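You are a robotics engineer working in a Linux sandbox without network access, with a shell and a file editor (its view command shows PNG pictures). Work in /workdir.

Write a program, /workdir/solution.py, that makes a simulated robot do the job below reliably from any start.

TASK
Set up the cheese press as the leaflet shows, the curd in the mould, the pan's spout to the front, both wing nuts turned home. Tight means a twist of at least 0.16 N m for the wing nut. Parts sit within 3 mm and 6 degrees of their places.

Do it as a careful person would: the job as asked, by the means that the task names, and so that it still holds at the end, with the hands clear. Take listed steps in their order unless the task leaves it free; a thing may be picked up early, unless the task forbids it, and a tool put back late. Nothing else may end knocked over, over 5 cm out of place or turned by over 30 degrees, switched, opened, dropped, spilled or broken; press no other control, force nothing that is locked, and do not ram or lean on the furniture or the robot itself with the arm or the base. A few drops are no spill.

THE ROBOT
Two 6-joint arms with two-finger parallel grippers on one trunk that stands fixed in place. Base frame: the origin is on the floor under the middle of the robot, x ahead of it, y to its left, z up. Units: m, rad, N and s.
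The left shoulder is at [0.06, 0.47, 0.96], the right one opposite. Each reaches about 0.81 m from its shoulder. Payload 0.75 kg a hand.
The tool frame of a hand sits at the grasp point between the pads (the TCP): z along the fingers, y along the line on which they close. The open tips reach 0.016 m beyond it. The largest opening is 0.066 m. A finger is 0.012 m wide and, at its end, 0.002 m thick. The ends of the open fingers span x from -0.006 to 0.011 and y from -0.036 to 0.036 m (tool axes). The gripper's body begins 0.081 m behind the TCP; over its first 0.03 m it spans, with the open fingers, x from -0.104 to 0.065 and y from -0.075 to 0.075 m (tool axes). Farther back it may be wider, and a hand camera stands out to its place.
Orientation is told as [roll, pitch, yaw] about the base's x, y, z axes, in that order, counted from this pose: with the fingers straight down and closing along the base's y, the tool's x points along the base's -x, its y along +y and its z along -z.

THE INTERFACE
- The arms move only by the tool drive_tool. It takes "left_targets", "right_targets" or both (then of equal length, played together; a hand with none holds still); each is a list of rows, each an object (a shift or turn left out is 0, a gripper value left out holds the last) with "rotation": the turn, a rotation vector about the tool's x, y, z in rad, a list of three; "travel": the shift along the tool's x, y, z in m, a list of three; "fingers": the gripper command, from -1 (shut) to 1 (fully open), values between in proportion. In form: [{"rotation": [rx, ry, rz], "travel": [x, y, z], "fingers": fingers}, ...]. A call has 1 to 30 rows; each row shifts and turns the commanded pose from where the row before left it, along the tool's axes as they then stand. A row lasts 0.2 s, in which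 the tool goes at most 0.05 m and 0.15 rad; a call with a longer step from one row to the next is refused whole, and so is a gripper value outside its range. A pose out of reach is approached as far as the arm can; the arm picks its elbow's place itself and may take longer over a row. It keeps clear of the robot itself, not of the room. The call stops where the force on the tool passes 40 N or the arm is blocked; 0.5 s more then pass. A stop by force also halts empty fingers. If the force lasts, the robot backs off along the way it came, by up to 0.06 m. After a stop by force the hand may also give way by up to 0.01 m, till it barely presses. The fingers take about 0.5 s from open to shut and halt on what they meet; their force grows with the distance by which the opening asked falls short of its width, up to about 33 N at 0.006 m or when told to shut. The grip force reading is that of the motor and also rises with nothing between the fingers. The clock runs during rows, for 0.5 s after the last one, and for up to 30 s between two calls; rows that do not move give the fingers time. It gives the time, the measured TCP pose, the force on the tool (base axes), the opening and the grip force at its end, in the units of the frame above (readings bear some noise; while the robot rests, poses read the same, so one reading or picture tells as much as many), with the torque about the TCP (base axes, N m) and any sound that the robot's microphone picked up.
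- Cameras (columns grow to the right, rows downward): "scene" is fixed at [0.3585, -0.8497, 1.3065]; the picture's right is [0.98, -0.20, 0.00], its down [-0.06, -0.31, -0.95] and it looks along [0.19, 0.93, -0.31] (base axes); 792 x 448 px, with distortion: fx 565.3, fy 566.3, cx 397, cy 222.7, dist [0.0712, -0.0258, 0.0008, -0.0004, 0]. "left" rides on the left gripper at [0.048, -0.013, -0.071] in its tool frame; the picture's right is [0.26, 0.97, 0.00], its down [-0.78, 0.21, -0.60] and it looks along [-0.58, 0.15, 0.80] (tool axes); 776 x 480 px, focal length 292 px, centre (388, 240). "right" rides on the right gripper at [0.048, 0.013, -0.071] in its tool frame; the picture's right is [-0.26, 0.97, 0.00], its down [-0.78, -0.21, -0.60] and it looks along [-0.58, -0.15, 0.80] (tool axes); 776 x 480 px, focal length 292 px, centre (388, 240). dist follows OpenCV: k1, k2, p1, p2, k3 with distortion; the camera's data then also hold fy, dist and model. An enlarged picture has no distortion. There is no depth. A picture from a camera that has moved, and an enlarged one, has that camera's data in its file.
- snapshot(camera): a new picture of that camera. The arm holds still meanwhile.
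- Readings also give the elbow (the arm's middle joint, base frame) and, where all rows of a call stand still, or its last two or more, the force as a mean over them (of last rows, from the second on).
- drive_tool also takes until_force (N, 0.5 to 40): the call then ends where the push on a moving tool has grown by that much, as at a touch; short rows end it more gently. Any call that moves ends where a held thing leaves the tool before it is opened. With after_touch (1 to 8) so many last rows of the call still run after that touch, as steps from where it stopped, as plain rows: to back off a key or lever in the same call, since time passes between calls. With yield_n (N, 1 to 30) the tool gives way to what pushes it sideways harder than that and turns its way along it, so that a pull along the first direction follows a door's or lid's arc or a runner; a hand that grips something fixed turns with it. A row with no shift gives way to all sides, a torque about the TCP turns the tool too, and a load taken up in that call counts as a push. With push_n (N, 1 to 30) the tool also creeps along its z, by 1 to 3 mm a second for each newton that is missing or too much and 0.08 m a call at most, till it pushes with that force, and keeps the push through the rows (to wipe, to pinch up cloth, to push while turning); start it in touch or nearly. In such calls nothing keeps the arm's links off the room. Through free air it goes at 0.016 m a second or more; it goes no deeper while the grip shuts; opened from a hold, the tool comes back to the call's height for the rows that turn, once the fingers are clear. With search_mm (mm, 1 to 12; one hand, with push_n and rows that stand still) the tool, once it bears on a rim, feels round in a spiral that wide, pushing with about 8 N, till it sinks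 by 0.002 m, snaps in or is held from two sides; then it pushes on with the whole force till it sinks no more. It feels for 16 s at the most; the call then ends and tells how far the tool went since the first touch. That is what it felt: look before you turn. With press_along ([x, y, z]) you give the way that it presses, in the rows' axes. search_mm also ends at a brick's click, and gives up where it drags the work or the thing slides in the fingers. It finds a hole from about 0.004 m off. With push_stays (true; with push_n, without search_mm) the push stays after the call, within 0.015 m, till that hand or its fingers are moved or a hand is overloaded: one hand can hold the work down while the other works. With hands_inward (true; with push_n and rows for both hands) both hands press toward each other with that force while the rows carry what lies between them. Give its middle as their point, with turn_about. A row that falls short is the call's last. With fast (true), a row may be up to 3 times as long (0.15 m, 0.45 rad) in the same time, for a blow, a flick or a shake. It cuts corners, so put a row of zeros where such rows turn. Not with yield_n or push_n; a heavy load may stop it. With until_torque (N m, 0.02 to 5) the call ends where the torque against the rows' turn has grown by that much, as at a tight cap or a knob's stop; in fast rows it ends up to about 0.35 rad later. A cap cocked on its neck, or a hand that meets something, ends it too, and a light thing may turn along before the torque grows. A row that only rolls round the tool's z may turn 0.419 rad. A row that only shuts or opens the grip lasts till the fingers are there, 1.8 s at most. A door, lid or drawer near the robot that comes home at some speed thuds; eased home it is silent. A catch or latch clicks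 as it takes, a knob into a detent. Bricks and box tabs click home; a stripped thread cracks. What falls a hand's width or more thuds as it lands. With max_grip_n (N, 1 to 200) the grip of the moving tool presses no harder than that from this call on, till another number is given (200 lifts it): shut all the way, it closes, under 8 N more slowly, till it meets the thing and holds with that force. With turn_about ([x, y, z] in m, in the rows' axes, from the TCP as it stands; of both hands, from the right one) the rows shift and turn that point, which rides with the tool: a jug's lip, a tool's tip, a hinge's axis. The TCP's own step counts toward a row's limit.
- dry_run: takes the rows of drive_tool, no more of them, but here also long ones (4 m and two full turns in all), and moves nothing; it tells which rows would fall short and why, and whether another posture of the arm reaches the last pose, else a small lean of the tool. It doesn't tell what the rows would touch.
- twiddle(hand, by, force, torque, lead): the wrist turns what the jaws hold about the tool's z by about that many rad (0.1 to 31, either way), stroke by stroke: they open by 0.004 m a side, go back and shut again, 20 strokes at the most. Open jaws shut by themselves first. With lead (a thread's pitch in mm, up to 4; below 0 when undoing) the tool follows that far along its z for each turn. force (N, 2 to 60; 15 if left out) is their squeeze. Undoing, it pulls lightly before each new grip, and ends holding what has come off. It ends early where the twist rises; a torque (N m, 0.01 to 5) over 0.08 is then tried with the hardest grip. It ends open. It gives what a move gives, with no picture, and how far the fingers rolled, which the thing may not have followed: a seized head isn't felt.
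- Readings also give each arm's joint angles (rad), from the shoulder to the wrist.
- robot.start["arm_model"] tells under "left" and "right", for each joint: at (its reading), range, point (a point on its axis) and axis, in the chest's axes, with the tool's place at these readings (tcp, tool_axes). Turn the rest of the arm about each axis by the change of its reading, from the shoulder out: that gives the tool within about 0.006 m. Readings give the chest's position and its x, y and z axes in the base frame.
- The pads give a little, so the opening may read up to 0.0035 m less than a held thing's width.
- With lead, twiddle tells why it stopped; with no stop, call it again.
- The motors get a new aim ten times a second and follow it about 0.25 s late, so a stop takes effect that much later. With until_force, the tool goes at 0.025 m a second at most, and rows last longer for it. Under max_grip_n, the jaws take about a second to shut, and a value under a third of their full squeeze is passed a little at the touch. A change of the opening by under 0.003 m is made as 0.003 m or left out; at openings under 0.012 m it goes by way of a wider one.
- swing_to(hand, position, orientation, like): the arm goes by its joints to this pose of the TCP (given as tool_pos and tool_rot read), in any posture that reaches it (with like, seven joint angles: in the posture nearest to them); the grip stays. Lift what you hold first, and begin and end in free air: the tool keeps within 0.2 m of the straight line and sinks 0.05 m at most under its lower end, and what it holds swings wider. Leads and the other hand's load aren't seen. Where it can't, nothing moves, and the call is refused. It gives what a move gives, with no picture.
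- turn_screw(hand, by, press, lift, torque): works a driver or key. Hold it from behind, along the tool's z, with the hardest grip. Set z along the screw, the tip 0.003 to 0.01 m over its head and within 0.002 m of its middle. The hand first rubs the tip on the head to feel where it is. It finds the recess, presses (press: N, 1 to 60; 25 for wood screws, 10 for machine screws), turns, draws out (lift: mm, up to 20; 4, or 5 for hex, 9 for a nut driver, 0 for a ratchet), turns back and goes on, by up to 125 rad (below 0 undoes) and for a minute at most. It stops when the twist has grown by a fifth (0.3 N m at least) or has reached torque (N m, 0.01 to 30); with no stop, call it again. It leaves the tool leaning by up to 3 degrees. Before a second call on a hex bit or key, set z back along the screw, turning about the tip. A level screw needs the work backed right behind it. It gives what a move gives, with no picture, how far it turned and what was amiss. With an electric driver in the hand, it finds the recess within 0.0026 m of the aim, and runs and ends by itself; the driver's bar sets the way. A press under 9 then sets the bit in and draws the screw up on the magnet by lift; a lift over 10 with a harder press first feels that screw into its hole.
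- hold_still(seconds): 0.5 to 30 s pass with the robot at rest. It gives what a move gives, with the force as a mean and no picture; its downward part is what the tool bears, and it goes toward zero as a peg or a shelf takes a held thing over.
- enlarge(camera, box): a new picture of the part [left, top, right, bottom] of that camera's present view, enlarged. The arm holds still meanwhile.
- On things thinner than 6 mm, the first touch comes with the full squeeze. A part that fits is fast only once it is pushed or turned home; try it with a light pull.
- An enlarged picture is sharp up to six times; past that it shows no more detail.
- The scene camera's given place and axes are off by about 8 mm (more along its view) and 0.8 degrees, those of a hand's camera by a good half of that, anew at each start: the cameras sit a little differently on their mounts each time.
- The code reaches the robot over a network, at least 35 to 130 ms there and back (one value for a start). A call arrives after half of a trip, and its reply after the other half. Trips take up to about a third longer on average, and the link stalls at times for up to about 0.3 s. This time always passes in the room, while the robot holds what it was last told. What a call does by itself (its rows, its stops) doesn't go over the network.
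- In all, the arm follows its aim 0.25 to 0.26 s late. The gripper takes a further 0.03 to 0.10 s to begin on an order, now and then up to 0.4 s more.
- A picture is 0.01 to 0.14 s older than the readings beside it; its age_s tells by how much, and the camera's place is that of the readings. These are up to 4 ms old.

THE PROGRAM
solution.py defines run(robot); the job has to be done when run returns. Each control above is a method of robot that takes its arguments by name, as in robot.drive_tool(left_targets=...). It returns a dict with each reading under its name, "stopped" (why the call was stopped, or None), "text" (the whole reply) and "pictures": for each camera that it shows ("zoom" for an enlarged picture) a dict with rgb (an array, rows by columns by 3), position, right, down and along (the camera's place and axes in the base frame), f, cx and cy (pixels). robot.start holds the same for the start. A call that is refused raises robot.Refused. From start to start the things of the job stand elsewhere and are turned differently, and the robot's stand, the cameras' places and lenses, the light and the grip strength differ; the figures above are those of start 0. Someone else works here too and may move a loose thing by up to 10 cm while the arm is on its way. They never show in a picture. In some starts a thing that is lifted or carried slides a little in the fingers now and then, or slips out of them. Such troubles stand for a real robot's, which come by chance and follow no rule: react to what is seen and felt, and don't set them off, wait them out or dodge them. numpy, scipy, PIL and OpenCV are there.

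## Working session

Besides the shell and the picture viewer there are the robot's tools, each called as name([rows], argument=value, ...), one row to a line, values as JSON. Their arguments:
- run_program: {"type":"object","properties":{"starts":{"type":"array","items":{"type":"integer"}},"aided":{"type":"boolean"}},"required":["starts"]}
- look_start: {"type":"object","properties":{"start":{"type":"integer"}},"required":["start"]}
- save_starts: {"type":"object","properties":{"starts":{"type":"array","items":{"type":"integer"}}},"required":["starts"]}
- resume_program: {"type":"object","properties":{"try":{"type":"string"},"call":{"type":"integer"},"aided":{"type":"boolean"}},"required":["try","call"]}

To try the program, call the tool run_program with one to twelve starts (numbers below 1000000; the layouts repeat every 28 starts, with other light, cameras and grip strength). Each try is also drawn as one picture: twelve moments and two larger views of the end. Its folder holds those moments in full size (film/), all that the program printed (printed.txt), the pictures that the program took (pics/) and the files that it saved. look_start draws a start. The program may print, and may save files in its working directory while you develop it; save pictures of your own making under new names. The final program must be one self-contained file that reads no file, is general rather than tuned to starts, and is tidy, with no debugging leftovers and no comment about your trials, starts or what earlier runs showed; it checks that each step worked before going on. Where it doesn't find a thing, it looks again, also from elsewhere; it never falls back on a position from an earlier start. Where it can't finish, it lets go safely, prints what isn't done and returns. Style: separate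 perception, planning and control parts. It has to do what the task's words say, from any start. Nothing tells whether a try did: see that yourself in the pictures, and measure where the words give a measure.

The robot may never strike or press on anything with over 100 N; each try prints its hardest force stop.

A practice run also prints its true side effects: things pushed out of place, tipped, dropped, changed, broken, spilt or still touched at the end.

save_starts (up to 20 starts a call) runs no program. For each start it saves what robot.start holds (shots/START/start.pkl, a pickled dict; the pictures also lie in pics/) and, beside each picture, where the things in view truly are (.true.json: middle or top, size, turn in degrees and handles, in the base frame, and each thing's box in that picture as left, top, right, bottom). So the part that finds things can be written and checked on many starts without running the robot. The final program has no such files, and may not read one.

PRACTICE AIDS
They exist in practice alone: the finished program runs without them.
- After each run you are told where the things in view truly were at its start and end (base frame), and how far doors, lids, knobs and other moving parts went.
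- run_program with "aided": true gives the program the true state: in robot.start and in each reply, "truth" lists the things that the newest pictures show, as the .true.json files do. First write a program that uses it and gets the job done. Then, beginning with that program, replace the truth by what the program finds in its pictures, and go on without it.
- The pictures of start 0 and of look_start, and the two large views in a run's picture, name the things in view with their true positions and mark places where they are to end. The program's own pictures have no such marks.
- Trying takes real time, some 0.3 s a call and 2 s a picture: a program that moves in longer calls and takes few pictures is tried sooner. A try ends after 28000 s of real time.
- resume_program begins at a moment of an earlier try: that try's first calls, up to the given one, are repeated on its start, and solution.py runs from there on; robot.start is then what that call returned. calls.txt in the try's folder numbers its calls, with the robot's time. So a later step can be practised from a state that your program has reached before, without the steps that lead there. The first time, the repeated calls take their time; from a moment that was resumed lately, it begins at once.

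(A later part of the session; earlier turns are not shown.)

```bash
cd /workdir; cat src/f_world.py; cat src/b_models.py
```

```text
# ---- What is known of the workplace ------------------------------------------------------

@dataclass(eq=False)
class Thing:
    kind: Kind
    pose: np.ndarray

    @property
    def body(self):
        return self.kind.shape, self.pose

    @property
    def centre(self):
        return carry(self.pose, self.kind.shape.centre)

    @property
    def corners(self):
        return carry(self.pose, self.kind.shape.corners)

    def distance(self, points):
        return self.kind.shape.distance(carry(invert(self.pose), points))


@dataclass
class Load:
    """A held thing: its pose in the tool frame and its width there; its pose when it last slid, and how well it was seen."""
    thing: Thing
    pose: np.ndarray
    width: float
    anchor: np.ndarray = None
    support: float = 0.5


class World:
    """The counter, the things on it and the backdrop: the leaflet and whatever else stands behind the work."""
    BACKDROP_SLOPE = 0.4

    def __init__(self, height):
        self.height, self.things, self.fixtures = height, [], []
        self.seated = {}
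        self.front, self.side = None, None
        self.chart, self.backdrop = None, None

    def all(self, kind):
        return [thing for thing in self.things if thing.kind is kind]

    @property
    def base(self):
        return self.all(BASE)[0]

    @property
    def press(self):
        return [self.base, *self.seated.values()]

    @property
    def stack(self):
        """The parts of the press that stay put: the bar rocks on the pusher, with all that it carries."""
        return [self.base, *[part for step, part in self.seated.items() if not step.on_rod]]

    def part(self, kind):
        return next(part for part in self.press if part.kind is kind)

    def move_press(self, pose):
        """Takes the parts that are seated along with the base."""
        for part in self.seated.values():
            part.pose = levelled(pose) @ invert(self.base.pose) @ part.pose
        self.base.pose = levelled(pose)

    def with_pose(self, thing, pose):
        """A copy in which one thing stands elsewhere."""
        world = copy.copy(self)
        world.things = [Thing(other.kind, pose) if other is thing else other for other in self.things]
        return world

    def without(self, thing):
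        world = copy.copy(self)
        world.things = [other for other in self.things if other is not thing]
        return world

    def bodies(self, without=()):
        return [thing.body for thing in self.things if thing not in without] + self.fixtures

    def hiding(self, shots, things):
        """The bodies that may hide some things in pictures; a camera's own load is among the shot's blockers."""
        return self.bodies([*things, *self.all(BOARD), *[shot.arm.load.thing for shot in shots if shot.arm.load]])

    def ground(self, points):
        """The height of the counter, board, rest or plinth under points."""
        points = np.atleast_2d(points)
        floors = [board.body for board in self.all(BOARD)] + [(PLINTH, base.pose) for base in self.all(BASE)]
        heights = np.full(len(points), self.height)
        for shape, pose in floors + [body for body in self.fixtures if body[0] is RESTS]:
            top = shape.corners[:, 2].max()
            probes = carry(invert(pose), points) * [1, 1, 0] + (top - MM) * Z
            heights = np.where(shape.distance(probes) < 0, np.maximum(heights, self.height + top), heights)
        return heights

    def room_behind(self, points):
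        """How far points are from the backdrop."""
        if self.backdrop is None:
            return np.ones(len(points))
        sheared = points[:, :2] - np.outer(points[:, 2] - self.height, [self.BACKDROP_SLOPE, 0])
        return map_coordinates(self.backdrop, self.chart.pixel(sheared).T[::-1], order=0, mode="nearest")

    def has_room_for(self, thing):
        """Whether a thing could be there: near the boards, before the backdrop and in no other thing."""
        centre = thing.centre[None]
        for other in self.things:
            solid = {BOARD: None, BASE: PLINTH}.get(other.kind, other.kind.shape.hull)
            if solid and Placed(solid, other.pose).distance(centre)[0] < (-5 if other.kind is BASE else 6) * MM:
                return False
        if self.backdrop is None:
            return centre[0, 0] < 0.7
        return (self.room_behind(centre)[0] > -0.05 and centre[0, 0] > self.front - 0.02
                and min(board.distance(centre)[0] for board in self.all(BOARD)) < 0.22)

    def chart_counter(self, survey):
        """Finds the counter's edges, which are a little beyond the boards, and the backdrop."""
        self.chart, dark = survey.chart, survey.share("dark", 0)
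        spots = np.dstack([self.chart.spots, np.full(self.chart.spots.shape[:2], self.height + 5 * MM)])
        x, y = spots[:, 0, 0], spots[0, :, 1]
        near, self.side = np.min([board.corners[:, :2].min(0) for board in self.all(BOARD)], 0)
        beyond = (np.median(dark[:, abs(y) < 0.3], axis=1) < 0.5) & (x < near - 0.01)
        self.front = np.clip(x[beyond].max(initial=0), near - 0.045, near - 0.012)
        known = np.min([thing.distance(spots.reshape(-1, 3)) for thing in self.things], 0).reshape(dark.shape) < 8 * MM
        behind = np.outer(x > min(board.centre[0] for board in self.all(BOARD)) + 0.135, y > self.side - 0.07)
        foreign = cv2.morphologyEx(np.uint8((dark < 0.25) & behind & ~known), cv2.MORPH_OPEN, np.ones((15, 15)))
        foreign = cv2.morphologyEx(np.maximum.accumulate(foreign, 0), cv2.MORPH_CLOSE, np.ones((1, 41)))
        self.backdrop = (distance_transform_edt(1 - foreign) - distance_transform_edt(foreign)) * self.chart.cell

    def chart_fixtures(self, survey):
        """One of the boards carries two rests and two stakes."""
        wood = survey.share("wood", 20 * MM)
        marks = np.array([solid.corners.mean(0) for solid in STAKES.solids + RESTS.solids])
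        marks = np.r_[marks[:2], marks[2:] + 16 * MM * X, marks[2:] - 16 * MM * X]
        poses = [board.pose @ turn(Z, angle) for board in self.all(BOARD) for angle in (0, math.pi)]
        pose = max(poses, key=lambda pose: np.median(map_coordinates(wood, survey.chart.pixel(carry(pose, marks)).T[::-1])))
        self.fixtures = [(RESTS, pose), (STAKES, pose)]


SURE, DOUBTFUL = 0.48, 0.25


def best_heading(views, shape, pose, angles, others=()):
    """Of some turns of a round thing about its axis, the one at which the pictures show its spout, tab or wings."""
    feature, turned = Shape(*shape.solids[1:]), pose @ turn(Z, angles)
    traces = [trace_body(views, feature, pose, pose, 4 * MM, [(shape, pose), *others], 2 * MM) for pose in turned]
    scores = np.array([matched_edges(trace, np.zeros(6), 1.2)[1].sum() / (trace.weight.sum() + 10) if trace else 0
                       for trace in traces])
    return turned[(np.roll(scores, 1) + 2 * scores + np.roll(scores, -1)).argmax()]


def measure_afresh(world, shots, kind, pose):
    """Fits a thing from a rough guess; returns it with the share of its edges that were found."""
    shape, centre = kind.shape, carry(pose, kind.shape.centre)
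    ground = world.ground(centre)[0]
    pose = shift((ground - world.height) * Z) @ pose
    views, others = best_views(shots, np.array([*centre[:2], ground + 0.01]), 5), world.bodies(world.all(BOARD))
    propped = world.ground(carry(pose, shape.corners * 1.1)).max() > ground and kind not in (BASE, BOARD)
    tilt = 10 * DEG if propped or slant(pose) > 1 else 1 * DEG
    reach = np.clip(shape.radius / 4, 6 * MM, 12 * MM)
    spread = np.r_[reach / 2, reach / 2, 4 * MM if propped else 1 * MM, tilt, tilt, 10 * DEG]
    pose, support = fit_pose(views, shape, pose, spread, [reach, reach / 2, 3 * MM], others=others)
    if kind.period == 2 * math.pi:
        pose = best_heading(views, shape, pose, circle(120), others)
    pose, support = fit_pose(views, shape, pose, spread / 2, np.array([4, 2, 1.5]) * MM, others=others)
    shown, whole = (sum(len(visible_edges(view, shape, pose, hiding)[0]) for view in views) for hiding in (others, ()))
    return Thing(kind, pose), support * min(1, len(views) / 2, 1.5 * shown / max(whole, 1))


def search(world, survey, kind, near=None):
    """Things of a kind that are not yet known, with their support: first the sure ones, then the doubtful."""
    doubtful = []
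    for _, pose in sorted(survey.guesses(kind), key=lambda guess: -guess[0]):
        guess = Thing(kind, pose)
        if world.has_room_for(guess) and (near is None or norm(guess.centre[:2] - near[:2]) < 0.2):
            thing, support = measure_afresh(world, survey.shots, kind, pose)
            if support > SURE and world.has_room_for(thing):
                yield thing, support
            else:
                doubtful.append((thing, support))
            if len(doubtful) > 0.6 / kind.shape.radius:
                break
    for thing, support in sorted(doubtful, key=lambda find: -find[1])[:4]:
        if support > DOUBTFUL and world.has_room_for(thing):
            yield thing, support


# ---- Keeping track of things ---------------------------------------------------------------

SEEN, FAINT = 0.3, 0.22


def doubt(across, upward, tilt, spin):
    """How far a pose may be off, from millimetres and degrees."""
    return np.array([across * MM, across * MM, upward * MM, tilt * DEG, tilt * DEG, spin * DEG])


def narrowing(reach):
    """Search widths that halve down to a millimetre."""
    return [*reach * MM / 2.0 ** np.arange(math.ceil(math.log2(reach))), MM]


def measure_thing(world, shots, thing, spread, reach, enough=SEEN):
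    """Corrects the pose of a thing from pictures; false if they do not show it there.

    The pan's heading hangs on its shiny spout alone, so it is left to best_heading. A spring's outline
    tells neither its tilt nor its distance, and a washer that is seen edge on tells its tilt poorly.
    """
    sight = unit(thing.centre - shots[-1].eye)
    middle = shift(carry(thing.pose, thing.kind.shape.centre * Z)) @ turn(Z, math.atan2(sight[1], sight[0]))
    spread = spread * {PAN: [1, 1, 1, 1, 1, 0], SPRING: [sight[2] ** 4, 1, 0.3, 0, 0, 1],
                       WASHER: [1, 1, 0.5, 0.15, 0.15, 0]}.get(thing.kind, 1)
    pose, support = seek_pose(shots, *thing.body, spread, narrowing(reach), middle, world.hiding(shots, [thing]))
    if support > enough:
        thing.pose = pose
    return support > enough


def measure_on_guide(world, shots, thing, way):
    """Finds a thing that was let go over its seat: there, or hung up on its way down; false if it is not seen."""
    others, fits = world.hiding(shots, [thing]), []
    for lift in [*np.arange(0, way + 6 * MM, 6 * MM), *[-5 * MM] * (thing.kind in (SPRING, WASHER))]:
        pose = shift(lift * Z) @ thing.pose
        spread = doubt(2, 1.5, 5 if lift else 2, 3 * (thing.kind is not PAN))
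        pose, support = fit_pose(shots, thing.kind.shape, pose, spread, narrowing(5), shift(place_of(pose)), others)
        fits.append((pose, support - 0.06 * (lift != 0)))
        if support > SURE:
            break
    pose, support = max(fits, key=lambda fit: fit[1])
    if support > FAINT:
        thing.pose = pose
    return support > FAINT


def fit_press(world, shots, pose, spread, reach):
    """Fits the base with the parts that are stacked on it."""
    whole = Shape(*[Placed(part.kind.shape, invert(world.base.pose) @ part.pose) for part in world.stack])
    return seek_pose(shots, whole, pose, spread, narrowing(reach), None, world.hiding(shots, world.stack))


def measure_press(world, shots, spread, reach):
    """Corrects the pose of the press; false if the pictures do not show it there."""
    pose, support = fit_press(world, shots, world.base.pose, spread, reach)
    if support > SEEN:
        world.move_press(pose)
    return support > SEEN


def search_press(world, survey):
    """Finds the press after it was moved; false if it is not seen."""
    last, guesses = world.base.pose, sorted(survey.guesses(BASE), key=lambda guess: -guess[0])
    poses = [pose @ turn(Z, math.pi * (pose[:3, 0] @ last[:3, 0] < 0)) for _, pose in guesses
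             if norm(place_of(pose) - place_of(last)) < 0.2]
    pose, support = max((fit_press(world, best_views(survey.shots, place_of(pose), 4), pose, doubt(6, 1, 0, 8), 14)
                         for pose in [last, *poses[:5]]), key=lambda fit: fit[1])
    if support > SEEN:
        world.move_press(pose)
    return support > SEEN


def measure_nut(world, shot, nut):
    """Corrects the pose of a nut on its rod, first by its hub and then by its wings; false if it is not seen."""
    hub, others = Shape(NUT.shape.solids[0]), world.hiding([shot], [nut])
    pose, support = fit_pose([shot], *nut.body, doubt(1, 0.7, 0, 4), narrowing(3), others=others)
    if support < 0.6:
        guess = seek_pose([shot], hub, nut.pose, doubt(2, 1.5, 0, 0), narrowing(6), others=others)[0]
        fits = [fit_pose([shot], NUT.shape, best_heading([shot], NUT.shape, start, circle(60) / 2 - 90 * DEG),
                         doubt(1.5, 1, 0, 4), narrowing(4), others=others) for start in (nut.pose, guess)]
        pose, support = max([(pose, support), *fits], key=lambda fit: fit[1])
    if support > SEEN:
        nut.pose = pose
    return support > SEEN


def measure_load(shot, load):
    """Corrects the pose of a thing in the fingers; false if it is not seen."""
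    shape, views, pivot = load.thing.kind.shape, [shot.seen_from(shot.tool)], shift(FINGER_TIP - 4 * MM * Z)
    scale, guess = np.repeat([MM, DEG], 3), load.pose if load.anchor is None else load.anchor
    pose, support = fit_pose(views, shape, guess, scale * [2, 1, 2, 2, 4, 2], narrowing(3), pivot)
    slid = load.anchor is None
    if support < max(SEEN, 0.9 * load.support):
        other = seek_pose(views, shape, load.pose, scale * [5, 1, 5, 3, 10, 3], narrowing(10), pivot)
        if other[1] > support + 0.05:
            (pose, support), slid = other, True
    if support > FAINT:
        load.pose, load.anchor, load.support = pose, pose if slid else guess, support
    return support > FAINT


def lettering(shot, base, side):
    """How much busier the middle of a long side of the plinth is than its ends."""
    x, z = np.meshgrid(np.arange(-100, 100, 0.4), np.arange(9, 18, 0.4))
    points = carry(base.pose, np.stack([x, np.full_like(x, side * 80), z], -1) * MM)
    strip = shot.colours(shot.project(points)[0]).mean((0, 2))
    busy = abs(np.log(strip / np.convolve(strip, np.ones(15) / 15, "same")))
    return np.median(busy[abs(x[0]) < 48]) / np.median(busy[(abs(x[0]) > 60) & (abs(x[0]) < 95)])


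# ---- The hand, in the tool frame --------------------------------------------------------

FULL_OPENING = 0.066
PICTURE_SIZE, FOCAL_LENGTH = np.array([776, 480]), 292.0
CAMERA_MOUNT = {"left": nudge(np.array([0.04806, -0.01282, -0.07036, -0.54401, -0.4187, 1.26392])),
                "right": nudge(np.array([0.04806, 0.01274, -0.07101, -0.44755, -0.5824, 1.75929]))}
FINGER_TIP = np.array([3.9, 0, 16.1]) * MM

# A finger's corners as (x, distance out from the jaw, z).
FINGER_BLADE = ([(x, out, 16.1) for x in (-1.1, 8.9) for out in (0, 2)]
                + [(x, out, -40) for x in (-21.3, 19.6) for out in (5.6, 26.2)])
FINGER_ROOT = [(x, out, z) for x, z in ((-21, -38), (19, -38), (-28, -62), (31, -52), (22, -84), (-26, -84))
               for out in (5, 33)]
FINGER_EDGES = np.array([[(8.59, 2.05, 16.1), (18.04, 21.88, -30)], [(8.9, 0, 16.1), (17.53, 5.05, -30)],
                         [(-1.12, 0, 16.06), (-21.27, 5.52, -40)], [(8.9, 0, 16.1), (-1.12, 0, 16.06)],
                         [(2.35, 1.88, -1.25), (7.74, 5.05, -30)], [(2.35, 1.88, -1.25), (-11.16, 5.52, -40)]])
HAND_BODY = [box((-30, 28), (-75, 75), (-110, -81)), box((-105, -45), (-23, 23), (-132, -81)),
             box((42, 65), (-26, 26), (-100, -72)), box((-45, 30), (-30, 30), (-200, -110))]
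FOREARM_BODY = Shape(box((-40, 40), (-45, 45), (-40, 330)))
HAND_CORNERS = np.concatenate([solid.corners for solid in HAND_BODY])


def both_fingers(corners, opening):
    return [(np.array(corners) + [0, opening / MM / 2, 0]) * [1, side, 1] for side in (1, -1)]


@functools.lru_cache(64)
def fingers_shape(opening):
    return Shape(*[Hull(corners) for piece in (FINGER_BLADE, FINGER_ROOT) for corners in both_fingers(piece, opening)])


def hand_shape(opening):
    return Shape(*fingers_shape(opening).solids, *HAND_BODY)


class FingerEdges:
    """The sharp edges of the open fingers, which the hand's camera always sees."""
    centre, radius, is_round = np.array([0, 0, -0.01]), 0.04, False

    def __init__(self, opening):
        self.lines = np.concatenate(both_fingers(FINGER_EDGES, opening)) * MM

    def edges(self, _eye, step):
        return along_lines(self.lines[:, 0], self.lines[:, 1], step)

    @staticmethod
    def entry(_eye, rays):
        return np.full(len(rays), np.inf)


# ---- The parts; each stands on the origin of its frame ----------------------------------

ROD_X, ROD_TOP, BAR_TOP = 0.095, 0.235, 0.1715
WING = [(8, 2.7), (17.9, 8.1), (23, 18.3), (22.5, 21.1), (18.8, 24.2), (15.5, 23.9), (8, 15)]

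PLINTH, PLINTH_ROOM = slab(240, 160, 2, 28, 12), Shape(slab(280, 200, -10, 60, 30))
PLINTH_RIM = along_lines(*PLINTH.ends[(PLINTH.ends[..., 2] < 3 * MM).all(1)].swapaxes(0, 1), 8 * MM)[0] + 5 * MM * Z
RODS = [Lathe([(0, 0), (7.2, 0), (7.2, 6.5), (3.8, 6.5), (3.8, 206), (3, 207), (0, 207)], (x, 0, 28)) for x in (-95, 95)]
PEGS = [Lathe([(0, 0), (3.5, 0), (3.5, 7), (1.5, 9.5), (0, 9.5)], (x, y, 28)) for x in (-45.7, 45.7) for y in (-45.7, 45.7)]
RESTS = Shape(*[box((-18, 18), (y - 8, y + 8), (10, 18)) for y in (-20, -85)])
STAKES = Shape(*[Lathe([(0, 0), (3.5, 0), (3.5, 16), (0, 16)], (0, y, 10)) for y in (50, 110)])
UPRIGHT, ON_ITS_SIDE, UPSIDE_DOWN = turn(X, np.array([0, 90, 180]) * DEG)


@dataclass(eq=False)
class Kind:
    """A kind of thing. Its shape repeats after a turn by the period (0: round), and if reversible, upside down."""
    name: str
    material: str
    shape: Shape
    period: float = 0.0
    reversible: bool = False
    rests: tuple = (UPRIGHT,)


BASE = Kind("base", "wood", Shape(PLINTH, *RODS, *PEGS), math.pi)
PAN = Kind("pan", "pale", Shape(
    Lathe([(0, 0), (60, 0), (60, 18), (57.4, 18), (56.4, 17), (56.4, 3.5), (0, 3.5)]),
    box((-9, -7), (-88, -59), (1.5, 14.4)), box((7, 9), (-88, -59), (1.5, 14.4)), box((-7, 7), (-88, -59), (1.5, 4))),
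    2 * math.pi)
GRID = Kind("grid", "green", Shape(
    Lathe([(0, 0), (55.6, 0), (55.6, 5), (45.1, 5), (45.1, 11), (42.8, 11), (40.8, 8.8), (40.8, 5), (0, 5)]),
    box((49, 53), (-10, 10), (5, 34))), 2 * math.pi)
MOULD = Kind("mould", "pale", Shape(Lathe([(36.4, 0), (40.1, 0), (40.1, 75), (37.7, 75), (36.4, 74)])),
             rests=(UPRIGHT, ON_ITS_SIDE))
CURD = Kind("curd", "curd", Shape(Lathe([(0, 0), (29, 0), (32, 4), (32, 51), (28, 55), (0, 55)])), reversible=True,
            rests=(UPRIGHT, ON_ITS_SIDE))
FOLLOWER = Kind("follower", "blue", Shape(Lathe([(0, 0), (35.8, 0), (35.8, 10), (9, 10), (9, 26), (7, 28), (0, 28)])))
PUSHER = Kind("pusher", "wood", Shape(
    Lathe([(11, 0), (18, 0), (18, 50), (6, 50), (6, 62), (4, 64), (0, 64), (0, 21), (9.7, 21), (9.7, 1.5)])),
    rests=(UPRIGHT, ON_ITS_SIDE))
BAR = Kind("bar", "wood", Shape(slab(232, 36, 0, 20, 6), holes=[(5, -95, 0, 20), (5, 95, 0, 20), (6.5, 0, 0, 20)]),
           math.pi, reversible=True)
SPRING = Kind("spring", "coil", Shape(Lathe([(6.3, 0.4), (8.7, 0.4), (8.7, 39.6), (6.3, 39.6)])), reversible=True,
              rests=(UPRIGHT, ON_ITS_SIDE))
WASHER = Kind("washer", "dark", Shape(Lathe([(5.3, 0), (14, 0), (14, 5), (5.3, 5), (4.55, 4.2), (4.55, 0.8)])), reversible=True)
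NUT = Kind("nut", "brass", Shape(Lathe([(4.3, 0), (10, 0), (10, 14), (4.3, 14), (3.7, 13.4), (3.7, 0.6)]),
                                 *[Hull([(side * x, y, z) for x, z in WING for y in (-2, 2)]) for side in (-1, 1)]),
           math.pi, rests=(UPRIGHT, ON_ITS_SIDE))
BOARD = Kind("board", "board", Shape(slab(270, 320, 0, 10, 15)), math.pi)
```

```bash
cd /workdir; cat exp/harness.txt; cat exp/f3.py; cat lg.py cl.py tr.py
```

```text
# ---- dev harness ----
import base64 as _b64, zlib as _zl, sys as _sys, os as _os
KINDS = {k.name: k for k in (BASE, PAN, GRID, MOULD, CURD, FOLLOWER, PUSHER, BAR, SPRING, WASHER, NUT, BOARD)}
TRUE_NAME = {'base': 'press base', 'pan': 'drip pan', 'grid': 'draining grid', 'mould': 'cheese mould', 'curd': 'wrapped curd', 'follower': 'follower disc', 'pusher': 'pusher block', 'bar': 'pressure bar', 'spring': 'press spring', 'washer': 'spring washer', 'nut': 'wing nut'}
class D: robot = None; first = 0; n = 0; depth = 0; t0 = _tm.time(); worker = None; draw = True
def L(*a):
    with open('log.txt', 'a') as f: print('#%d t%.0f r%.0f' % (D.first + len(D.robot.log), D.robot.last.get('time_s', 0), _tm.time() - D.t0), ' ' * D.depth, *a, file=f)
def pack(w):
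    W = w.world
    return dict(cal=[(a.offsets, a.mount) for a in w.arms], h=W.height, things=[(t.kind.name, t.pose) for t in W.things], fx=W.fixtures[0][1], front=W.front, side=W.side,
                bd=np.packbits(W.backdrop < 0), seated=[(STEPS.index(s), W.things.index(t)) for s, t in W.seated.items()])
def unpack(w, d):
    for a, (o, m) in zip(w.arms, d['cal']): a.offsets, a.mount = o, m
    W = w.world = World(d['h']); W.things = [Thing(KINDS[n], T) for n, T in d['things']]; W.fixtures = [(RESTS, d['fx']), (STAKES, d['fx'])]; W.front, W.side = d['front'], d['side']
    W.chart = Chart(*WORKPLACE, Survey.CELL); sh = W.chart.spots.shape[:2]; f = np.unpackbits(d['bd'])[:sh[0] * sh[1]].reshape(sh)
    W.backdrop = (distance_transform_edt(1 - f) - distance_transform_edt(f)) * W.chart.cell
    W.seated = {STEPS[i]: W.things[j] for i, j in d['seated']}
def checkpoint(tag):
    w = D.worker
    if w.world is None or w.world.backdrop is None or any(a.load for a in w.arms): return
    n = D.first + max([0] + [e['n'] for e in D.robot.log if e['name'] in ('drive_tool', 'swing_to')])
    _pk.dump(pack(w), open('state_%d.pkl' % n, 'wb')); L('checkpoint', n, tag)
def _name(shape): return next((k.name for k in KINDS.values() if k.shape is shape), 'press' if isinstance(shape, Shape) else 'fingers')
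_fit0, _seek0 = fit_pose, seek_pose
def fit_pose(*a, **k): return _logged(_fit0, *a, **k)
def seek_pose(*a, **k): return _logged(_seek0, *a, **k)
def _logged(_fit, views, shape, pose, spread, reaches, pivot=None, others=()):
    new, support = _fit(views, shape, pose, spread, reaches, pivot, others)
    caller = _sys._getframe(2).f_code.co_name
    if caller == 'seek_pose': return new, support
    if caller not in ('measure_afresh', 'calibrate_camera'):
        D.n += 1; c = place_of(pivot) if pivot is not None and caller != 'measure_load' else carry(pose, shape.centre)
        L('fit%d' % D.n, caller[8:], _name(shape), 'v%d sup %.2f' % (len(views), support), 'd', (carry(new @ invert(pose), c) - c) * 1e3, (pose[:3, :3] @ difference(pose, new)[3:] / DEG).round(1))
        if D.draw:
            v = views[-1]; im = v.rgb[..., ::-1].copy()
            for u in v.project(visible_edges(v, shape, new, others, None)[0])[0]: cv2.circle(im, (int(u[0] * 16), int(u[1] * 16)), 16, (255, 0, 255), -1, cv2.LINE_AA, 4)
            cv2.putText(im, '%d %s %s %.2f' % (D.n, caller[8:], _name(shape), support), (5, 30), 0, 1, (0, 255, 255), 2)
            cv2.imwrite('fit%03d.jpg' % D.n, im, [cv2.IMWRITE_JPEG_QUALITY, 70])
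    return new, support
def _say(x):
    if isinstance(x, Thing): return '%s%s t%d' % (x.kind.name, (x.centre * 1e3).round(), slant(x.pose) / DEG)
    if isinstance(x, Step): return 'step%d:%s' % (STEPS.index(x), x.kind.name)
    if isinstance(x, Arm): return x.side
    if isinstance(x, Insertion): return '%s %s off %s' % (x.arm.side, x.part.kind.name, (x.off_by(0).mean(0) * 1e3).round(1))
    if isinstance(x, Pull): return '<%s rod %d %s>' % (x.arm.side, x.rod * 1e3, (x.travel[:2] * 1e3).round())
    if isinstance(x, Kind): return x.name
    if isinstance(x, Visit):
        T = x.spot.pose @ x.grip.tool
        return '<%s lean %d az %d at %s c%.1f%s>' % (x.arm.side, math.copysign(180 - slant(T) / DEG, -T[2, 0]), heading(T, 1) / DEG - 90, (place_of(x.spot.pose) * 1e3).round(), x.cost, ' FINAL' if x.spot.final else ' AIR' if x.spot.giver else '')
    if isinstance(x, (list, tuple)) and len(x) < 7: return '[' + ' '.join(map(_say, x)) + ']'
    if isinstance(x, np.ndarray): return '%s y%.0f' % ((place_of(x) * 1e3).round(), heading(x) / DEG) if x.shape == (4, 4) else str(x) if x.size < 7 else ''
    return '%.3g' % x if isinstance(x, (float, int)) else ''
def _traced(f, mark=False):
    def g(*a, **k):
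        if mark: checkpoint(f.__name__ + ' ' + ' '.join(map(_say, a)))
        planning = f.__name__.startswith('plan') or f.__name__ == 'lettering'
        if not planning: L(f.__name__, *map(_say, a))
        D.depth += 1; t = _tm.time()
        try: r = f(*a, **k)
        except Trouble as e: L('!!', f.__name__, type(e).__name__, e); raise
        finally: D.depth -= 1
        if planning: L(f.__name__, '->', _say(r), '%.0fs' % (_tm.time() - t))
        return r
    return g
for _n in TRACE_METHODS:
    if hasattr(Worker, _n): setattr(Worker, _n, _traced(getattr(Worker, _n), _n in MARKS))
for _n in 'run check_seat'.split(): setattr(Insertion, _n, _traced(getattr(Insertion, _n)))
for _n in 'plan_transfer plan_workplace plan_pull plan_strokes lettering'.split(): globals()[_n] = _traced(globals()[_n])
_settle = Arm.settle
def _s(a, tool, *r):
    n = len(D.robot.log); _settle(a, tool, *r); L('settle', len(D.robot.log) - n, (place_of(a.tool) - place_of(tool)) * 1e3)
Arm.settle = _s
def tpart(thing):
    t = min(truth(thing.kind), key=lambda t: norm(np.array(t['centre']) - thing.centre), default=None); b = truth(BASE)
    if b: D.base = b[0]
    b = getattr(D, 'base', None)
    if not t or not b: return ''
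    d = (np.array(t['centre']) - b['centre']) * [1, 1, 0]; x = turn(Z, b['yaw'] * DEG)[:3, 0]
    if thing.kind in (SPRING, WASHER, NUT): d -= x * ROD_X * np.sign(d @ x)
    return 'TRUE (%.0f %.0f) z%.0f t%s y%.0f' % (d[0] * 1e3, d[1] * 1e3, (t['foot_top_z'][0] - b['foot_top_z'][0]) * 1e3, t.get('tilt'), wrap(t['yaw'] - b['yaw'], 180))
_line = Insertion.line_up
def _l(s, aside): _line(s, aside); L('HOVER', (s.off_by(0).mean(0)[:2] * 1e3).round(1), tpart(s.part))
Insertion.line_up = _l
_feel = Arm.feel_down
def _f(a):
    t, p = D.robot.last['time_s'], place_of(a.tool); _feel(a); L('FEEL %.0fs' % (D.robot.last['time_s'] - t), ((place_of(a.tool) - p) * 1e3).round(1))
Arm.feel_down = _f
_shut = Arm.shut
def _h(a, *r): _shut(a, *r); L('shut -> %.1f' % (a.opening * 1e3), 'F', a.force)
Arm.shut = _h
_winit = Worker.__init__
def _wi(w, robot): _winit(w, robot); D.worker = w
Worker.__init__ = _wi
def truth(kind): return [t for t in getattr(D.robot, 'truth_now', []) if t['name'] == TRUE_NAME[kind.name]]
_final_run = globals().get('run')
def run(robot):
    D.robot = robot = Tap(robot)
    try:
        states = _pk.loads(_zl.decompress(_b64.b64decode(STATES)))
        if 'resume' in states:
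            e = robot.start; _, D.first, st = min(states['resume'], key=lambda s: norm(s[0] - np.r_[e['left_tool_pos'], e['right_tool_pos'], e['time_s'] / 1000]))
            w = Worker(robot); unpack(w, st)
            for a in w.arms: a.swing(a.q)
            main(w)
        elif states:
            s = min(states, key=lambda k: norm(np.array(k) - robot.start['pictures']['scene']['position']))
            w = Worker(robot); unpack(w, states[s])
            for a in w.arms:
                a.swing(np.r_[a.q[0], a.q[1] - 0.3, a.q[2:4], 1.9, a.q[5]]); a.go([PARKED * a.mirror])
            main(w)
        else: _final_run(robot)
    except Exception:
        print(''.join(_tb.format_exc().splitlines(True)[-8:])); L(_tb.format_exc())
    L('end'); robot.save()
def tnut(nut):
    t = min(truth(NUT), key=lambda t: norm(np.array(t['centre']) - nut.centre), default=None); b = truth(BASE)
    return t and 'true z %.1f yaw %.0f base %.0f' % ((t['foot_top_z'][0] - (b[0]['foot_top_z'][0] if b else D.worker.world.height)) * 1e3, t['yaw'], b[0]['yaw'] if b else 0)
def xstroke(w, arm, nut, lean, last, squeeze, most=math.pi, speed=0.1, **options):
    point, first, width = nut_grip(nut.pose, last); sweep = min(first - last, most)
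    arm.settle(stroke_tools(point, first, lean), 1.2 * MM); arm.shut(squeeze); m0 = arm.moment[2]; w0 = arm.opening; h0 = heading(arm.tool, 1); stop = ''
    try: arm.follow([arm.posture(stroke_tools(point, np.linspace(first, first - sweep, 12)[1:], lean))], speed, rest=3, **options)
    except Stopped as e: stop = str(e)[22:90]
    done = -wrap(heading(arm.tool, 1) - h0)
    L('stroke', 'hub' if width < .03 else 'WING', 'sq', squeeze, options, 'sweep %.0f/%.0f w %.1f>%.1f Mz %.2f>%.2f' % (done / DEG, sweep / DEG, w0 * 1e3, arm.opening * 1e3, m0, arm.moment[2]), 'F', arm.force, stop, D.robot.last.get('sound') or '')
    nut.pose = nut.pose @ turn(Z, -done) @ shift(-PITCH * done / (2 * math.pi) * Z)
    arm.open(STROKE_OPENING)
    if stop: arm.swing(arm.q)
def look(w, arm, nut, lean, last):
    w.face_nut(arm, nut, lean, last); lag = w.watch_nut(arm, nut); h = difference(w.world.base.pose, nut.pose)[2] * 1e3
    L('nut h %.1f yaw %.0f lag %.0f' % (h, heading(nut.pose) / DEG, lag / DEG), tnut(nut)); return h, lag
def run_down(w, step):
    nut = w.world.seated[step]; checkpoint('run_down')
    arm, lean, last = w.reach_nut(nut)
    for i in range(45):
        h, lag = look(w, arm, nut, lean, last)
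        if lag > 20 * DEG and h < 220: break
        xstroke(w, arm, nut, lean, last, 4 if h < 221 else 8, speed=.13)
    arm.glide(arm.tool @ shift(-APPROACH * Z))
def tighten(w, step):
    nut = w.world.seated[step]; checkpoint('tighten')
    arm, lean, last = w.reach_nut(nut); h, lag = look(w, arm, nut, lean, last)
    for level in ((4, 6, 9, 13, 18, 25, 33) if step.x < 0 else (.1, .16, .24, .35, .5)):
        for i in range(14):
            if step.x < 0: xstroke(w, arm, nut, lean, last, level, 25 * DEG, .05)
            else: xstroke(w, arm, nut, lean, last, 200, 30 * DEG, .03, until_torque=level)
            stopped = any(e.get('stopped') for e in D.robot.log[-3:])
            h, lag = look(w, arm, nut, lean, last)
            if lag > 8 * DEG or stopped: break
    arm.glide(arm.tool @ shift(-APPROACH * Z))
def main(w):
    if not w.world.seated:
        w.persist(w.find_front)
        w.persist(w.place_base)
    for step in STEPS:
        if step not in w.world.seated: w.persist(w.fit, step)
    for step in STEPS[-2:]: w.persist(run_down, w, step)
    for step in STEPS[-2:]: w.persist(tighten, w, step)
    checkpoint('end')
"""lg.py RUN [from [to]] [-a]: compact log"""
import sys,re
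a=[x for x in sys.argv[1:] if x[0]!='-']; ALL='-a' in sys.argv; BRIEF='-b' in sys.argv
lo=int(a[1]) if len(a)>1 else 0; hi=int(a[2]) if len(a)>2 else 1e9
prev=None
for l in open('/workdir/runs/%s/log.txt'%a[0]):
    m=re.match(r'#(\d+) t(\d+) r(\d+) +(.*)',l)
    if not m: continue
    n,t,r,x=int(m[1]),m[2],m[3],m[4]
    if not lo<=n<=hi: continue
    x=re.sub(r'\[ +','[',re.sub(r' +',' ',x)); x=re.sub(r'(\d)\.([ \]])',r'\1\2',x)
    f=re.match(r'fit(\d+) (\w*) (\w+) v(\d+) sup (\S+) d \[(.*?)\] \[(.*?)\]',x)
    if f:
        d=[float(v) for v in f[6].split()]; ro=[float(v) for v in f[7].split()]
        if BRIEF or not (ALL or float(f[5])<.4 or max(map(abs,d))>2.2 or max(map(abs,ro))>3): continue
        x='f%s %s %s %s %s | %s'%(f[1],f[2][:1],f[3],f[5][1:],' '.join('%.1f'%v for v in d),' '.join('%.0f'%v for v in ro))
        print(' ',x); continue
    if x.startswith(('settle','plan_transfer','shut','plan_pull')) and not ALL: continue
    if x.startswith('checkpoint'): continue
    if x.startswith('!!'):
        if x[-30:]==prev: continue
        prev=x[-30:]
    else: prev=None
    if BRIEF and x.startswith(('take','insert','drag','put_down','lettering')): continue
    print('#%d t%s r%s'%(n,t,r),x[:130])
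"""cl.py RUN a b: calls"""
import sys,pickle,numpy as np
np.set_printoptions(precision=1,suppress=True,linewidth=200)
L=pickle.load(open('/workdir/runs/%s/log.pkl'%sys.argv[1],'rb')); a,b=map(int,sys.argv[2:4])
import re
first=int(re.match(r'#(\d+)',open('/workdir/runs/%s/log.txt'%sys.argv[1]).readline())[1]); first=first-2 if first>8 else 0
for e in L:
    if a<=e['n']+first<=b:
        kw=e['kw']; s='left' if 'left_targets' in kw or kw.get('hand')=='left' or kw.get('camera')=='left' else 'right'
        rows=kw.get(s+'_targets',[])
        print(e['n']+first,e['name'][:5],s[0],len(rows),{k:v for k,v in kw.items() if not k.endswith('targets') and k not in('camera','box','hand','like','position','orientation')},rows[0].get('fingers','') if rows else '',*([ 't%.1f'%e['time_s'],np.array(e[s+'_tool_pos'])*1e3,'w%.1f'%(e[s+'_width']*1e3),'g',e[s+'_finger_force'],'F',e[s+'_force'],'M',e[s+'_moment']] if s+'_width' in e else []),e.get('stopped') or '', e.get('sound') or '')
"""tr.py RUN a b names...: truth of things relative to the base (mm) at picture calls"""
import sys,pickle,numpy as np,re
np.set_printoptions(precision=1,suppress=True,linewidth=200)
lg=pickle.load(open('/workdir/runs/%s/log.pkl'%sys.argv[1],'rb')); a,b=map(int,sys.argv[2:4]); names=sys.argv[4:]
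first=int(re.match(r'#(\d+)',open('/workdir/runs/%s/log.txt'%sys.argv[1]).readline())[1]); first=first-2 if first>8 else 0
base=None; prev=None
for e in lg:
    T=e.get('truth') or []
    base=next((t for t in T if t['name']=='press base'),base)
    if a<=e['n']+first<=b and T and base:
        o=''
        for n in names:
            for t in T:
                if n in t['name'] and 'board' not in t['name']:
                    d=(np.array(t['centre'][:2])-base['centre'][:2])*1e3
                    if np.linalg.norm(d)<150: o+=' %s(%.0f %.0f z%.0f t%d y%.0f)'%(n,*d,(t['foot_top_z'][0]-base['foot_top_z'][0])*1e3,t.get('tilt',0),(t['yaw']-base['yaw']+180)%360-180)
        if o and o!=prev: print(e['n']+first,'base(%.0f %.0f)'%tuple(np.array(base['centre'][:2])*1e3),o)
        prev=o or prev
```

```bash
cd /workdir; cat src/h_press.py | head -120; ls runs/032_start0 runs/032_start0/film | head -80
```

```text
# ---- The press: its steps, the strokes that turn a nut, and a place for it within reach ----

@dataclass(eq=False)
class Step:
    """A part's seat on the base, in millimetres: how high it sits, at what height it meets its guide,
    how far above its seat it may be let go, and how far it may be set off the guide's middle."""
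    kind: Kind
    guide: Kind
    x: float
    height: float
    entry: float
    drop: float
    play: float = 0.0

    @property
    def seat(self):
        return shift(np.array([self.x, 0, self.height]) * MM)

    @property
    def on_rod(self):
        return self.entry * MM > BAR_TOP

    def place(self, world):
        """The seat as it now stands."""
        seat = world.base.pose @ self.seat
        for step, guide in world.seated.items():
            if step.kind is self.guide:
                offset = (place_of(guide.pose) - place_of(seat)) * [1, 1, 0]
                seat = shift(offset * max(0, 1 - self.play * MM / max(norm(offset), 1e-9))) @ seat
        return seat

    def landmarks(self, world):
        """Points of the press that show where the part has to go."""
        if self.on_rod:
            rods = [self.x * MM] if self.x else [-ROD_X, ROD_X]
            return carry(world.base.pose, [(x, 0, ROD_TOP - down) for x in rods for down in (0, 0.01, 0.022)])
        if self.guide is BASE:
            return carry(world.base.pose, [solid.at for solid in (*RODS, *PEGS)])
        ring = along_ring(self.kind.shape.high[0] * 1.15, (self.entry - self.height) * MM * Z, 1)[0]
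        return carry(self.place(world), ring)

    def goals(self, seat):
        yaws = circle(24)[:12] if self.kind is NUT else [0]
        return [Spot(shift(drop * MM * Z) @ seat @ turn(Z, yaw), (self.entry + 16 - self.height - drop) * MM, drop / 15, True)
                for drop in np.arange(0, self.drop + 1, 5) for yaw in yaws]


STEPS = [Step(PAN, BASE, 0, 28, 37.5, 0), Step(GRID, PAN, 0, 31.5, 46, 5, 0.5), Step(MOULD, GRID, 0, 36.5, 46, 0, 1),
         Step(CURD, MOULD, 0, 36.5, 111.5, 45, 1), Step(FOLLOWER, MOULD, 0, 91.5, 111.5, 5),
         Step(PUSHER, FOLLOWER, 0, 101.5, 119.5, 5), Step(BAR, BASE, 0, 151.5, 235, 30),
         *[Step(kind, BASE, x, height, 235, drop) for kind, height, drop in
           ((SPRING, 171.5, 25), (WASHER, 211.5, 10), (NUT, 226, 0)) for x in (-95, 95)]]

BEARINGS = circle(36)
STROKE_SPAN = 11
STROKE_LEANS = np.array([-75, -60, -45, -30, 15, 30, 45, 55, 65, 75, 85]) * DEG
STROKE_OPENING = 0.062
HUB_HEIGHT, WING_HEIGHT, NUT_TRAVEL, PITCH = 10.5 * MM, 18.5 * MM, 9.5 * MM, 1.25 * MM


def stroke_tools(point, bearing, lean):
    """Tool poses with the finger tips at a point of a nut's axis."""
    return shift(point) @ leaning(bearing, lean + 0 * bearing) @ shift(4 * MM * Z - FINGER_TIP)


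def nut_grip(pose, last):
    """The point, the bearing and the width at which a nut is gripped for a stroke: by its hub or by its wing tips."""
    first = last + (heading(pose) - last - 15 * DEG) % (90 * DEG) + 15 * DEG
    by_hub = abs(wrap(first - heading(pose), math.pi)) < 45 * DEG
    return place_of(pose) + (HUB_HEIGHT if by_hub else WING_HEIGHT) * Z, first, (18 if by_hub else 46) * MM


def stroke_strains(arm, seats, room=None):
    """The strain of strokes at each lean and each bearing at which they may end."""
    def postures_at(height):
        points = place_of(seats)[..., None, None, :] + height * Z
        return arm.posture(stroke_tools(points, BEARINGS, STROKE_LEANS[:, None]))

    postures = postures_at(WING_HEIGHT)
    costs = strain(postures)
    if room and np.isfinite(costs).any():
        lowest = postures_at(HUB_HEIGHT - NUT_TRAVEL)[np.isfinite(costs)]
        costs[np.isfinite(costs)] += ramp(room.crowding(arm, lowest, hand_probe(STROKE_OPENING)), 0.4, 0.9)
    window = (np.arange(len(BEARINGS))[:, None] + np.arange(STROKE_SPAN + 1)) % len(BEARINGS)
    jumps = abs(np.roll(postures, -1, -2) - postures).max(-1)[..., window[:, :-1]].max(-1)
    return np.where(jumps < 0.8, (costs[..., window].max(-1) + costs[..., window].mean(-1)) / 2, np.inf)


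def plan_strokes(room, arms, seat):
    """The arm, the lean and the last bearing for the strokes that turn a nut."""
    costs = np.array([stroke_strains(arm, seat, room) for arm in arms])
    if np.isinf(costs).all():
        raise Trouble("no arm can turn the nut")
    arm, lean, bearing = np.unravel_index(costs.argmin(), costs.shape)
    return arms[arm], STROKE_LEANS[lean], BEARINGS[bearing]


def step_costs(world, arms, step, thing, poses):
    """How hard a step is with the base at each of some poses."""
    model = World(0.0)
    model.things = [Thing(BASE, HOME)] + [Thing(done.kind, done.seat) for done in STEPS[:STEPS.index(step)]]
    room, kind = Room(model, []), step.kind
    goal = max(step.goals(step.seat), key=lambda goal: place_of(goal.pose)[2])
    grips = [grip for grip in grips_for(kind) if grip.tool[2, 2] < -0.45]
    variants = (circle_of(kind) @ np.array([grip.tool for grip in grips])[:, None]).reshape(-1, 4, 4)
    family = np.arange(len(variants)) // len(circle_of(kind))
    chosen = np.random.default_rng(0).permutation(len(variants))[:150 if kind is not GRID else None]
    probe = hand_probe(grips[0].opening)
    chosen = chosen[[(room.distance(carry(goal.pose @ variant, probe.points)) > probe.margins(probe.points)).all()
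                     for variant in variants[chosen]]]
    costs = []
    for arm in arms:
        taking = np.array([visit_strain(arm, Spot(thing.pose), thing.pose @ symmetries(kind) @ grip.tool, world.height).min()
                           for grip in grips])
        taking = np.minimum(taking, LEG_COST * (2 if kind is BAR else 1)) + [grip.cost for grip in grips]
        tools = poses[:, None] @ goal.pose @ variants[chosen]
        costs.append((visit_strain(arm, goal, tools, world.height) + taking[family[chosen]]).min(1))
    return np.min(costs, 0)
runs/032_start0:
calls.txt
film
film.png
fit001.jpg
fit002.jpg
fit003.jpg
fit004.jpg
fit005.jpg
fit006.jpg
fit007.jpg
fit008.jpg
fit009.jpg
fit010.jpg
fit011.jpg
fit012.jpg
fit013.jpg
fit014.jpg
fit015.jpg
fit016.jpg
fit017.jpg
fit018.jpg
fit019.jpg
fit020.jpg
fit021.jpg
fit022.jpg
fit023.jpg
fit024.jpg
fit025.jpg
fit026.jpg
fit027.jpg
fit028.jpg
fit029.jpg
fit030.jpg
fit031.jpg
fit032.jpg
fit033.jpg
fit034.jpg
fit035.jpg
fit036.jpg
fit037.jpg
fit038.jpg
fit039.jpg
fit040.jpg
fit041.jpg
fit042.jpg
fit043.jpg
fit044.jpg
fit045.jpg
fit046.jpg
fit047.jpg
fit048.jpg
fit049.jpg
fit050.jpg
fit051.jpg
fit052.jpg
fit053.jpg
fit054.jpg
fit055.jpg
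fit056.jpg
fit057.jpg
fit058.jpg
fit059.jpg
fit060.jpg
fit061.jpg
fit062.jpg
fit063.jpg
fit064.jpg
fit065.jpg
fit066.jpg
fit067.jpg
fit068.jpg
fit069.jpg
fit070.jpg
fit071.jpg
fit072.jpg
fit073.jpg
fit074.jpg
fit075.jpg
fit076.jpg
```

```bash
cd /workdir; python3 lg.py 032_start0 100 175 -a | head -70; python3 tr.py 032_start0 110 175 mould curd; python3 cl.py 032_start0 122 150
```

```text
  f43 l mould .62 0.1 -0.1 0.1 | 0 -0 -0
  f44 l mould .63 0.2 -0.2 0.3 | 0 -0 -0
  f45 s press .63 -0.2 -0.1 0.2 | -0 -0 0
#108 t182 r341 settle 4 [-0.64 0.5 0.39]
  f46 l mould .62 -1.2 0.2 0.4 | -0 -3 0
  f47 t grid .63 0.3 -0.1 0.2 | -0 0 -0
#109 t182 r342 HOVER [0.3 0.1] TRUE (0 1) z48 t3 y36
  f48 l mould .56 -1.5 0.4 0.6 | -0 -3 0
  f49 l mould .56 -0.2 0.2 0.1 | -0 -0 0
  f50 l mould .54 -1.3 0.2 0.4 | -0 -3 0
#115 t189 r356 check_seat left mould off [0 0 0]
  f51 o mould .64 0.3 0.3 0.5 | -0 -0 0
#116 t189 r358 fit step3:curd
#116 t189 r363 plan_transfer -> [<left lean 29 az 0 at [461 493 925] c0.0> <left lean 30 az -22 at [485 161 986] c0.5 FINAL>] 5s
#116 t189 r363 take curd[461 493 952] t0 <left lean 29 az 0 at [461 493 925] c0.0>
  f52 t curd .52 1.1 0.3 -2.1 | -0 0 0
  f53 t curd .44 -0.2 0.0 0.1 | -0 -0 0
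#122 t201 r382 settle 1 [-0.54 -0.12 0.18]
#123 t202 r385 shut -> 59.0 F [0.1 0.6 5.5]
#124 t204 r388 plan_transfer -> [<left lean 29 az -22 at [485 161 981] c0.6 FINAL>] 0s
#124 t204 r388 run left curd off [-23.6 331.3 -0.7]
  f54 s press .63 -0.0 0.1 0.4 | -0 -0 0
#133 t221 r427 settle 4 [-0.31 -0.7 -2.18]
  f55 t mould .68 -0.3 0.0 0.2 | -0 -0 -0
#136 t224 r433 settle 2 [-0.31 -0.6 -0.48]
  f56 t mould .63 0.1 0.1 -0.1 | -0 0 0
#137 t224 r435 HOVER [-0.4 -0.6] TRUE (-2 1) z115 t1 y-15
#141 t236 r456 check_seat left curd off [0 0 0]
  f57 o curd .19 -4.9 1.2 -2.2 | -3 -1 0
  f58 o curd .05 -1.6 -0.4 -0.8 | 2 -6 -0
  f59 o curd .06 -0.1 1.1 -1.3 | 2 2 -0
  f60 o curd .06 0.4 -0.9 0.9 | 2 1 0
  f61 o curd .07 -0.8 -1.8 0.8 | -2 -2 -0
  f62 o curd .07 -0.4 -1.0 0.4 | -0 -0 -0
  f63 o curd .06 -0.5 -1.6 1.4 | -1 -4 0
  f64 o curd .05 -0.1 0.1 1.1 | 4 2 0
  f65 o curd .04 -0.7 -0.2 0.1 | 1 -0 0
  f66 o curd .12 2.0 0.5 4.2 | 1 -3 0
  f67 o curd .13 -1.3 1.3 -0.3 | 2 -1 0
  f68 o curd .08 3.4 0.8 0.5 | 5 -0 0
  f69 o curd .11 3.1 -0.6 1.6 | 3 -1 -0
  f70 o curd .16 -2.7 0.9 1.4 | 2 1 0
  f71 o curd .08 -0.7 0.8 -0.2 | 1 -1 -0
  f72 o curd .08 -1.8 1.1 -2.3 | 1 -2 -0
  f73 o curd .04 -0.8 0.7 -0.9 | 3 -2 -0
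  f74 o curd .05 0.7 -1.1 0.6 | 1 2 0
  f75 o curd .05 -0.1 -0.8 1.5 | 1 -4 0
  f76 o curd .05 -0.1 0.3 -0.8 | 2 -4 0
  f77 o curd .04 -0.7 -0.4 -0.8 | 2 -4 -0
  f78 o curd .03 0.2 -0.2 0.1 | 3 -2 0
  f79 o curd .03 -0.9 -0.6 0.1 | 2 -2 0
  f80 o curd .03 -0.6 -0.5 -0.2 | 3 0 0
  f81 o curd .06 2.8 -2.5 -1.5 | 1 1 0
  f82 o curd .06 -1.4 -2.5 -0.7 | -0 0 0
  f83 o curd .05 -0.2 -1.7 0.1 | 1 -0 -0
  f84 o curd .05 -1.9 -2.3 -0.9 | -0 -2 0
#146 t248 r492 !! check_seat Lost the curd was lost from sight
#146 t248 r492 find_again curd[485 161 979] t0
#151 t254 r510 look_round 
110 base(489 155)  mould(-1 1 z38 t0 y-144)
112 base(489 155)  mould(-1 1 z37 t0 y-144)
129 base(489 155)  mould(-1 1 z37 t0 y-144) curd(-2 1 z124 t1 y-15)
130 base(489 155)  mould(-1 1 z37 t0 y-144) curd(0 1 z109 t1 y-15)
131 base(489 155)  mould(-1 1 z37 t0 y-144) curd(-2 0 z111 t1 y-14)
132 base(489 155)  mould(-1 1 z37 t0 y-144) curd(-1 1 z114 t1 y-15)
133 base(489 155)  mould(-1 1 z37 t0 y-144) curd(-2 1 z114 t1 y-15)
135 base(489 155)  mould(-1 1 z37 t0 y-144) curd(-2 2 z119 t1 y-15)
136 base(489 155)  mould(-1 1 z37 t0 y-144) curd(-2 1 z116 t1 y-15)
137 base(489 155)  mould(-1 1 z37 t0 y-144) curd(-2 1 z115 t1 y-15)
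138 base(489 155)  mould(-1 1 z37 t0 y-144) curd(-2 1 z99 t1 y-15)
139 base(489 155)  mould(-1 1 z37 t0 y-144) curd(-2 2 z63 t0 y-15)
140 base(489 155)  mould(-2 2 z37 t0 y-144) curd(-3 3 z37 t0 y-15)
141 base(489 155)  mould(-19 10 z73 t5 y-144) curd(-12 6 z36 t2 y-17)
143 base(489 155)  mould(-44 7 z105 t5 y-108) curd(-11 6 z37 t0 y-16)
145 base(489 155)  mould(-43 7 z79 t55 y12) curd(-11 6 z37 t0 y-16)
147 base(489 155)  mould(-30 -16 z85 t41 y49) curd(-11 6 z37 t0 y-16)
150 base(489 155)  mould(-32 -8 z82 t40 y34) curd(-11 6 z37 t0 y-16)
152 base(489 155)  curd(-11 6 z37 t0 y-16)
122 drive l 5 {}  t201.2 [465.1 489.5 986.2] w65.9 g 0.0 F [0.6, 0.4, 3.5] M [0.05, 0.13, -0.03]  
123 drive l 1 {'max_grip_n': 4} -1.0 t202.4 [465.1 489.2 985.9] w59.0 g 5.9 F [0.1, 0.6, 5.5] M [0.07, 0.27, 0.01]  
124 drive l 5 {}  t204.0 [ 464.9  489.  1013.1] w56.8 g 2.9 F [1.6, 1.1, -7.0] M [-0.07, -0.21, -0.01]  
125 drive l 9 {}  t206.9 [ 406.2  294.  1170.2] w56.8 g 2.4 F [2.0, 0.2, -5.8] M [-0.17, -0.19, -0.05]  
126 enlar l 0 {}   
127 drive l 18 {'fast': True}  t211.6 [ 399.3   13.7 1102.5] w56.8 g 3.1 F [-3.3, 8.0, -5.5] M [-0.23, -0.1, -0.05]  
128 enlar l 0 {}   
129 drive l 19 {}  t217.3 [ 482.8  153.2 1100.7] w56.8 g 2.5 F [0.9, -0.5, 2.5] M [0.07, 0.18, 0.02]  
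130 drive l 2 {}  t218.3 [ 484.4  153.3 1086.5] w56.8 g 2.6 F [11.3, -9.1, 1.9] M [0.06, 0.17, 0.05]  
131 drive l 2 {}  t219.4 [ 482.8  153.  1088.1] w56.8 g 2.7 F [10.7, -7.2, 1.5] M [-0.1, 0.02, -0.03]  
132 drive l 2 {}  t220.4 [ 483.5  153.4 1091.2] w56.8 g 2.8 F [2.1, -1.7, -5.5] M [-0.16, -0.23, -0.02]  
133 drive l 2 {}  t221.4 [ 482.5  153.5 1090.6] w56.8 g 2.9 F [12.0, -9.4, 2.6] M [0.18, 0.12, 0.06]  
134 enlar l 0 {}   
135 drive l 2 {}  t222.6 [ 482.5  154.7 1095.6] w56.8 g 2.6 F [4.2, -3.2, -3.5] M [0.02, 0.16, 0.02]  
136 drive l 2 {}  t223.7 [ 482.5  153.6 1092.3] w56.8 g 2.5 F [-1.4, 0.9, 0.2] M [0.03, -0.02, 0.03]  
137 enlar l 0 {}   
138 drive l 7 {}  t226.0 [ 482.4  154.1 1076.5] w56.8 g 2.5 F [9.8, -8.8, 1.5] M [0.16, 0.15, 0.01]  
139 drive l 8 {}  t228.2 [ 481.9  154.8 1040.2] w56.8 g 2.9 F [3.4, -3.2, 2.4] M [0.09, 0.2, 0.05]  
140 drive l 1 {} 1.0 t233.8 [ 481.9  155.2 1040.9] w61.8 g 0.0 F [-4.2, 2.9, -1.8] M [-0.15, -0.13, -0.03]  
141 drive l 6 {}  t235.6 [ 461.9  164.4 1080.8] w62.4 g 0.1 F [2.2, -2.2, -5.5] M [-0.16, -0.24, -0.04]  
142 enlar l 0 {}   
143 drive l 10 {'fast': True}  t241.6 [ 440.6  157.6 1110.8] w63.8 g 0.1 F [-9.2, 9.9, -8.7] M [-0.23, -0.14, -0.03]  
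144 enlar l 0 {}   
145 drive l 17 {'fast': True}  t248.5 [ 407.4  179.5 1091.5] w63.8 g 0.1 F [5.4, -6.8, 2.7] M [0.08, 0.22, 0.06]  
146 enlar l 0 {}   
147 drive l 6 {'fast': True}  t252.2 [ 423.4  135.4 1101.8] w64.0 g 0.0 F [-5.0, 7.4, -5.2] M [-0.21, -0.07, -0.12]  
148 enlar l 0 {}   
149 enlar l 0 {}   
150 drive l 5 {}  t254.2 [ 423.1  152.3 1099.7] w64.2 g 0.0 F [7.0, -8.4, 3.7] M [0.2, 0.12, 0.07]  
```

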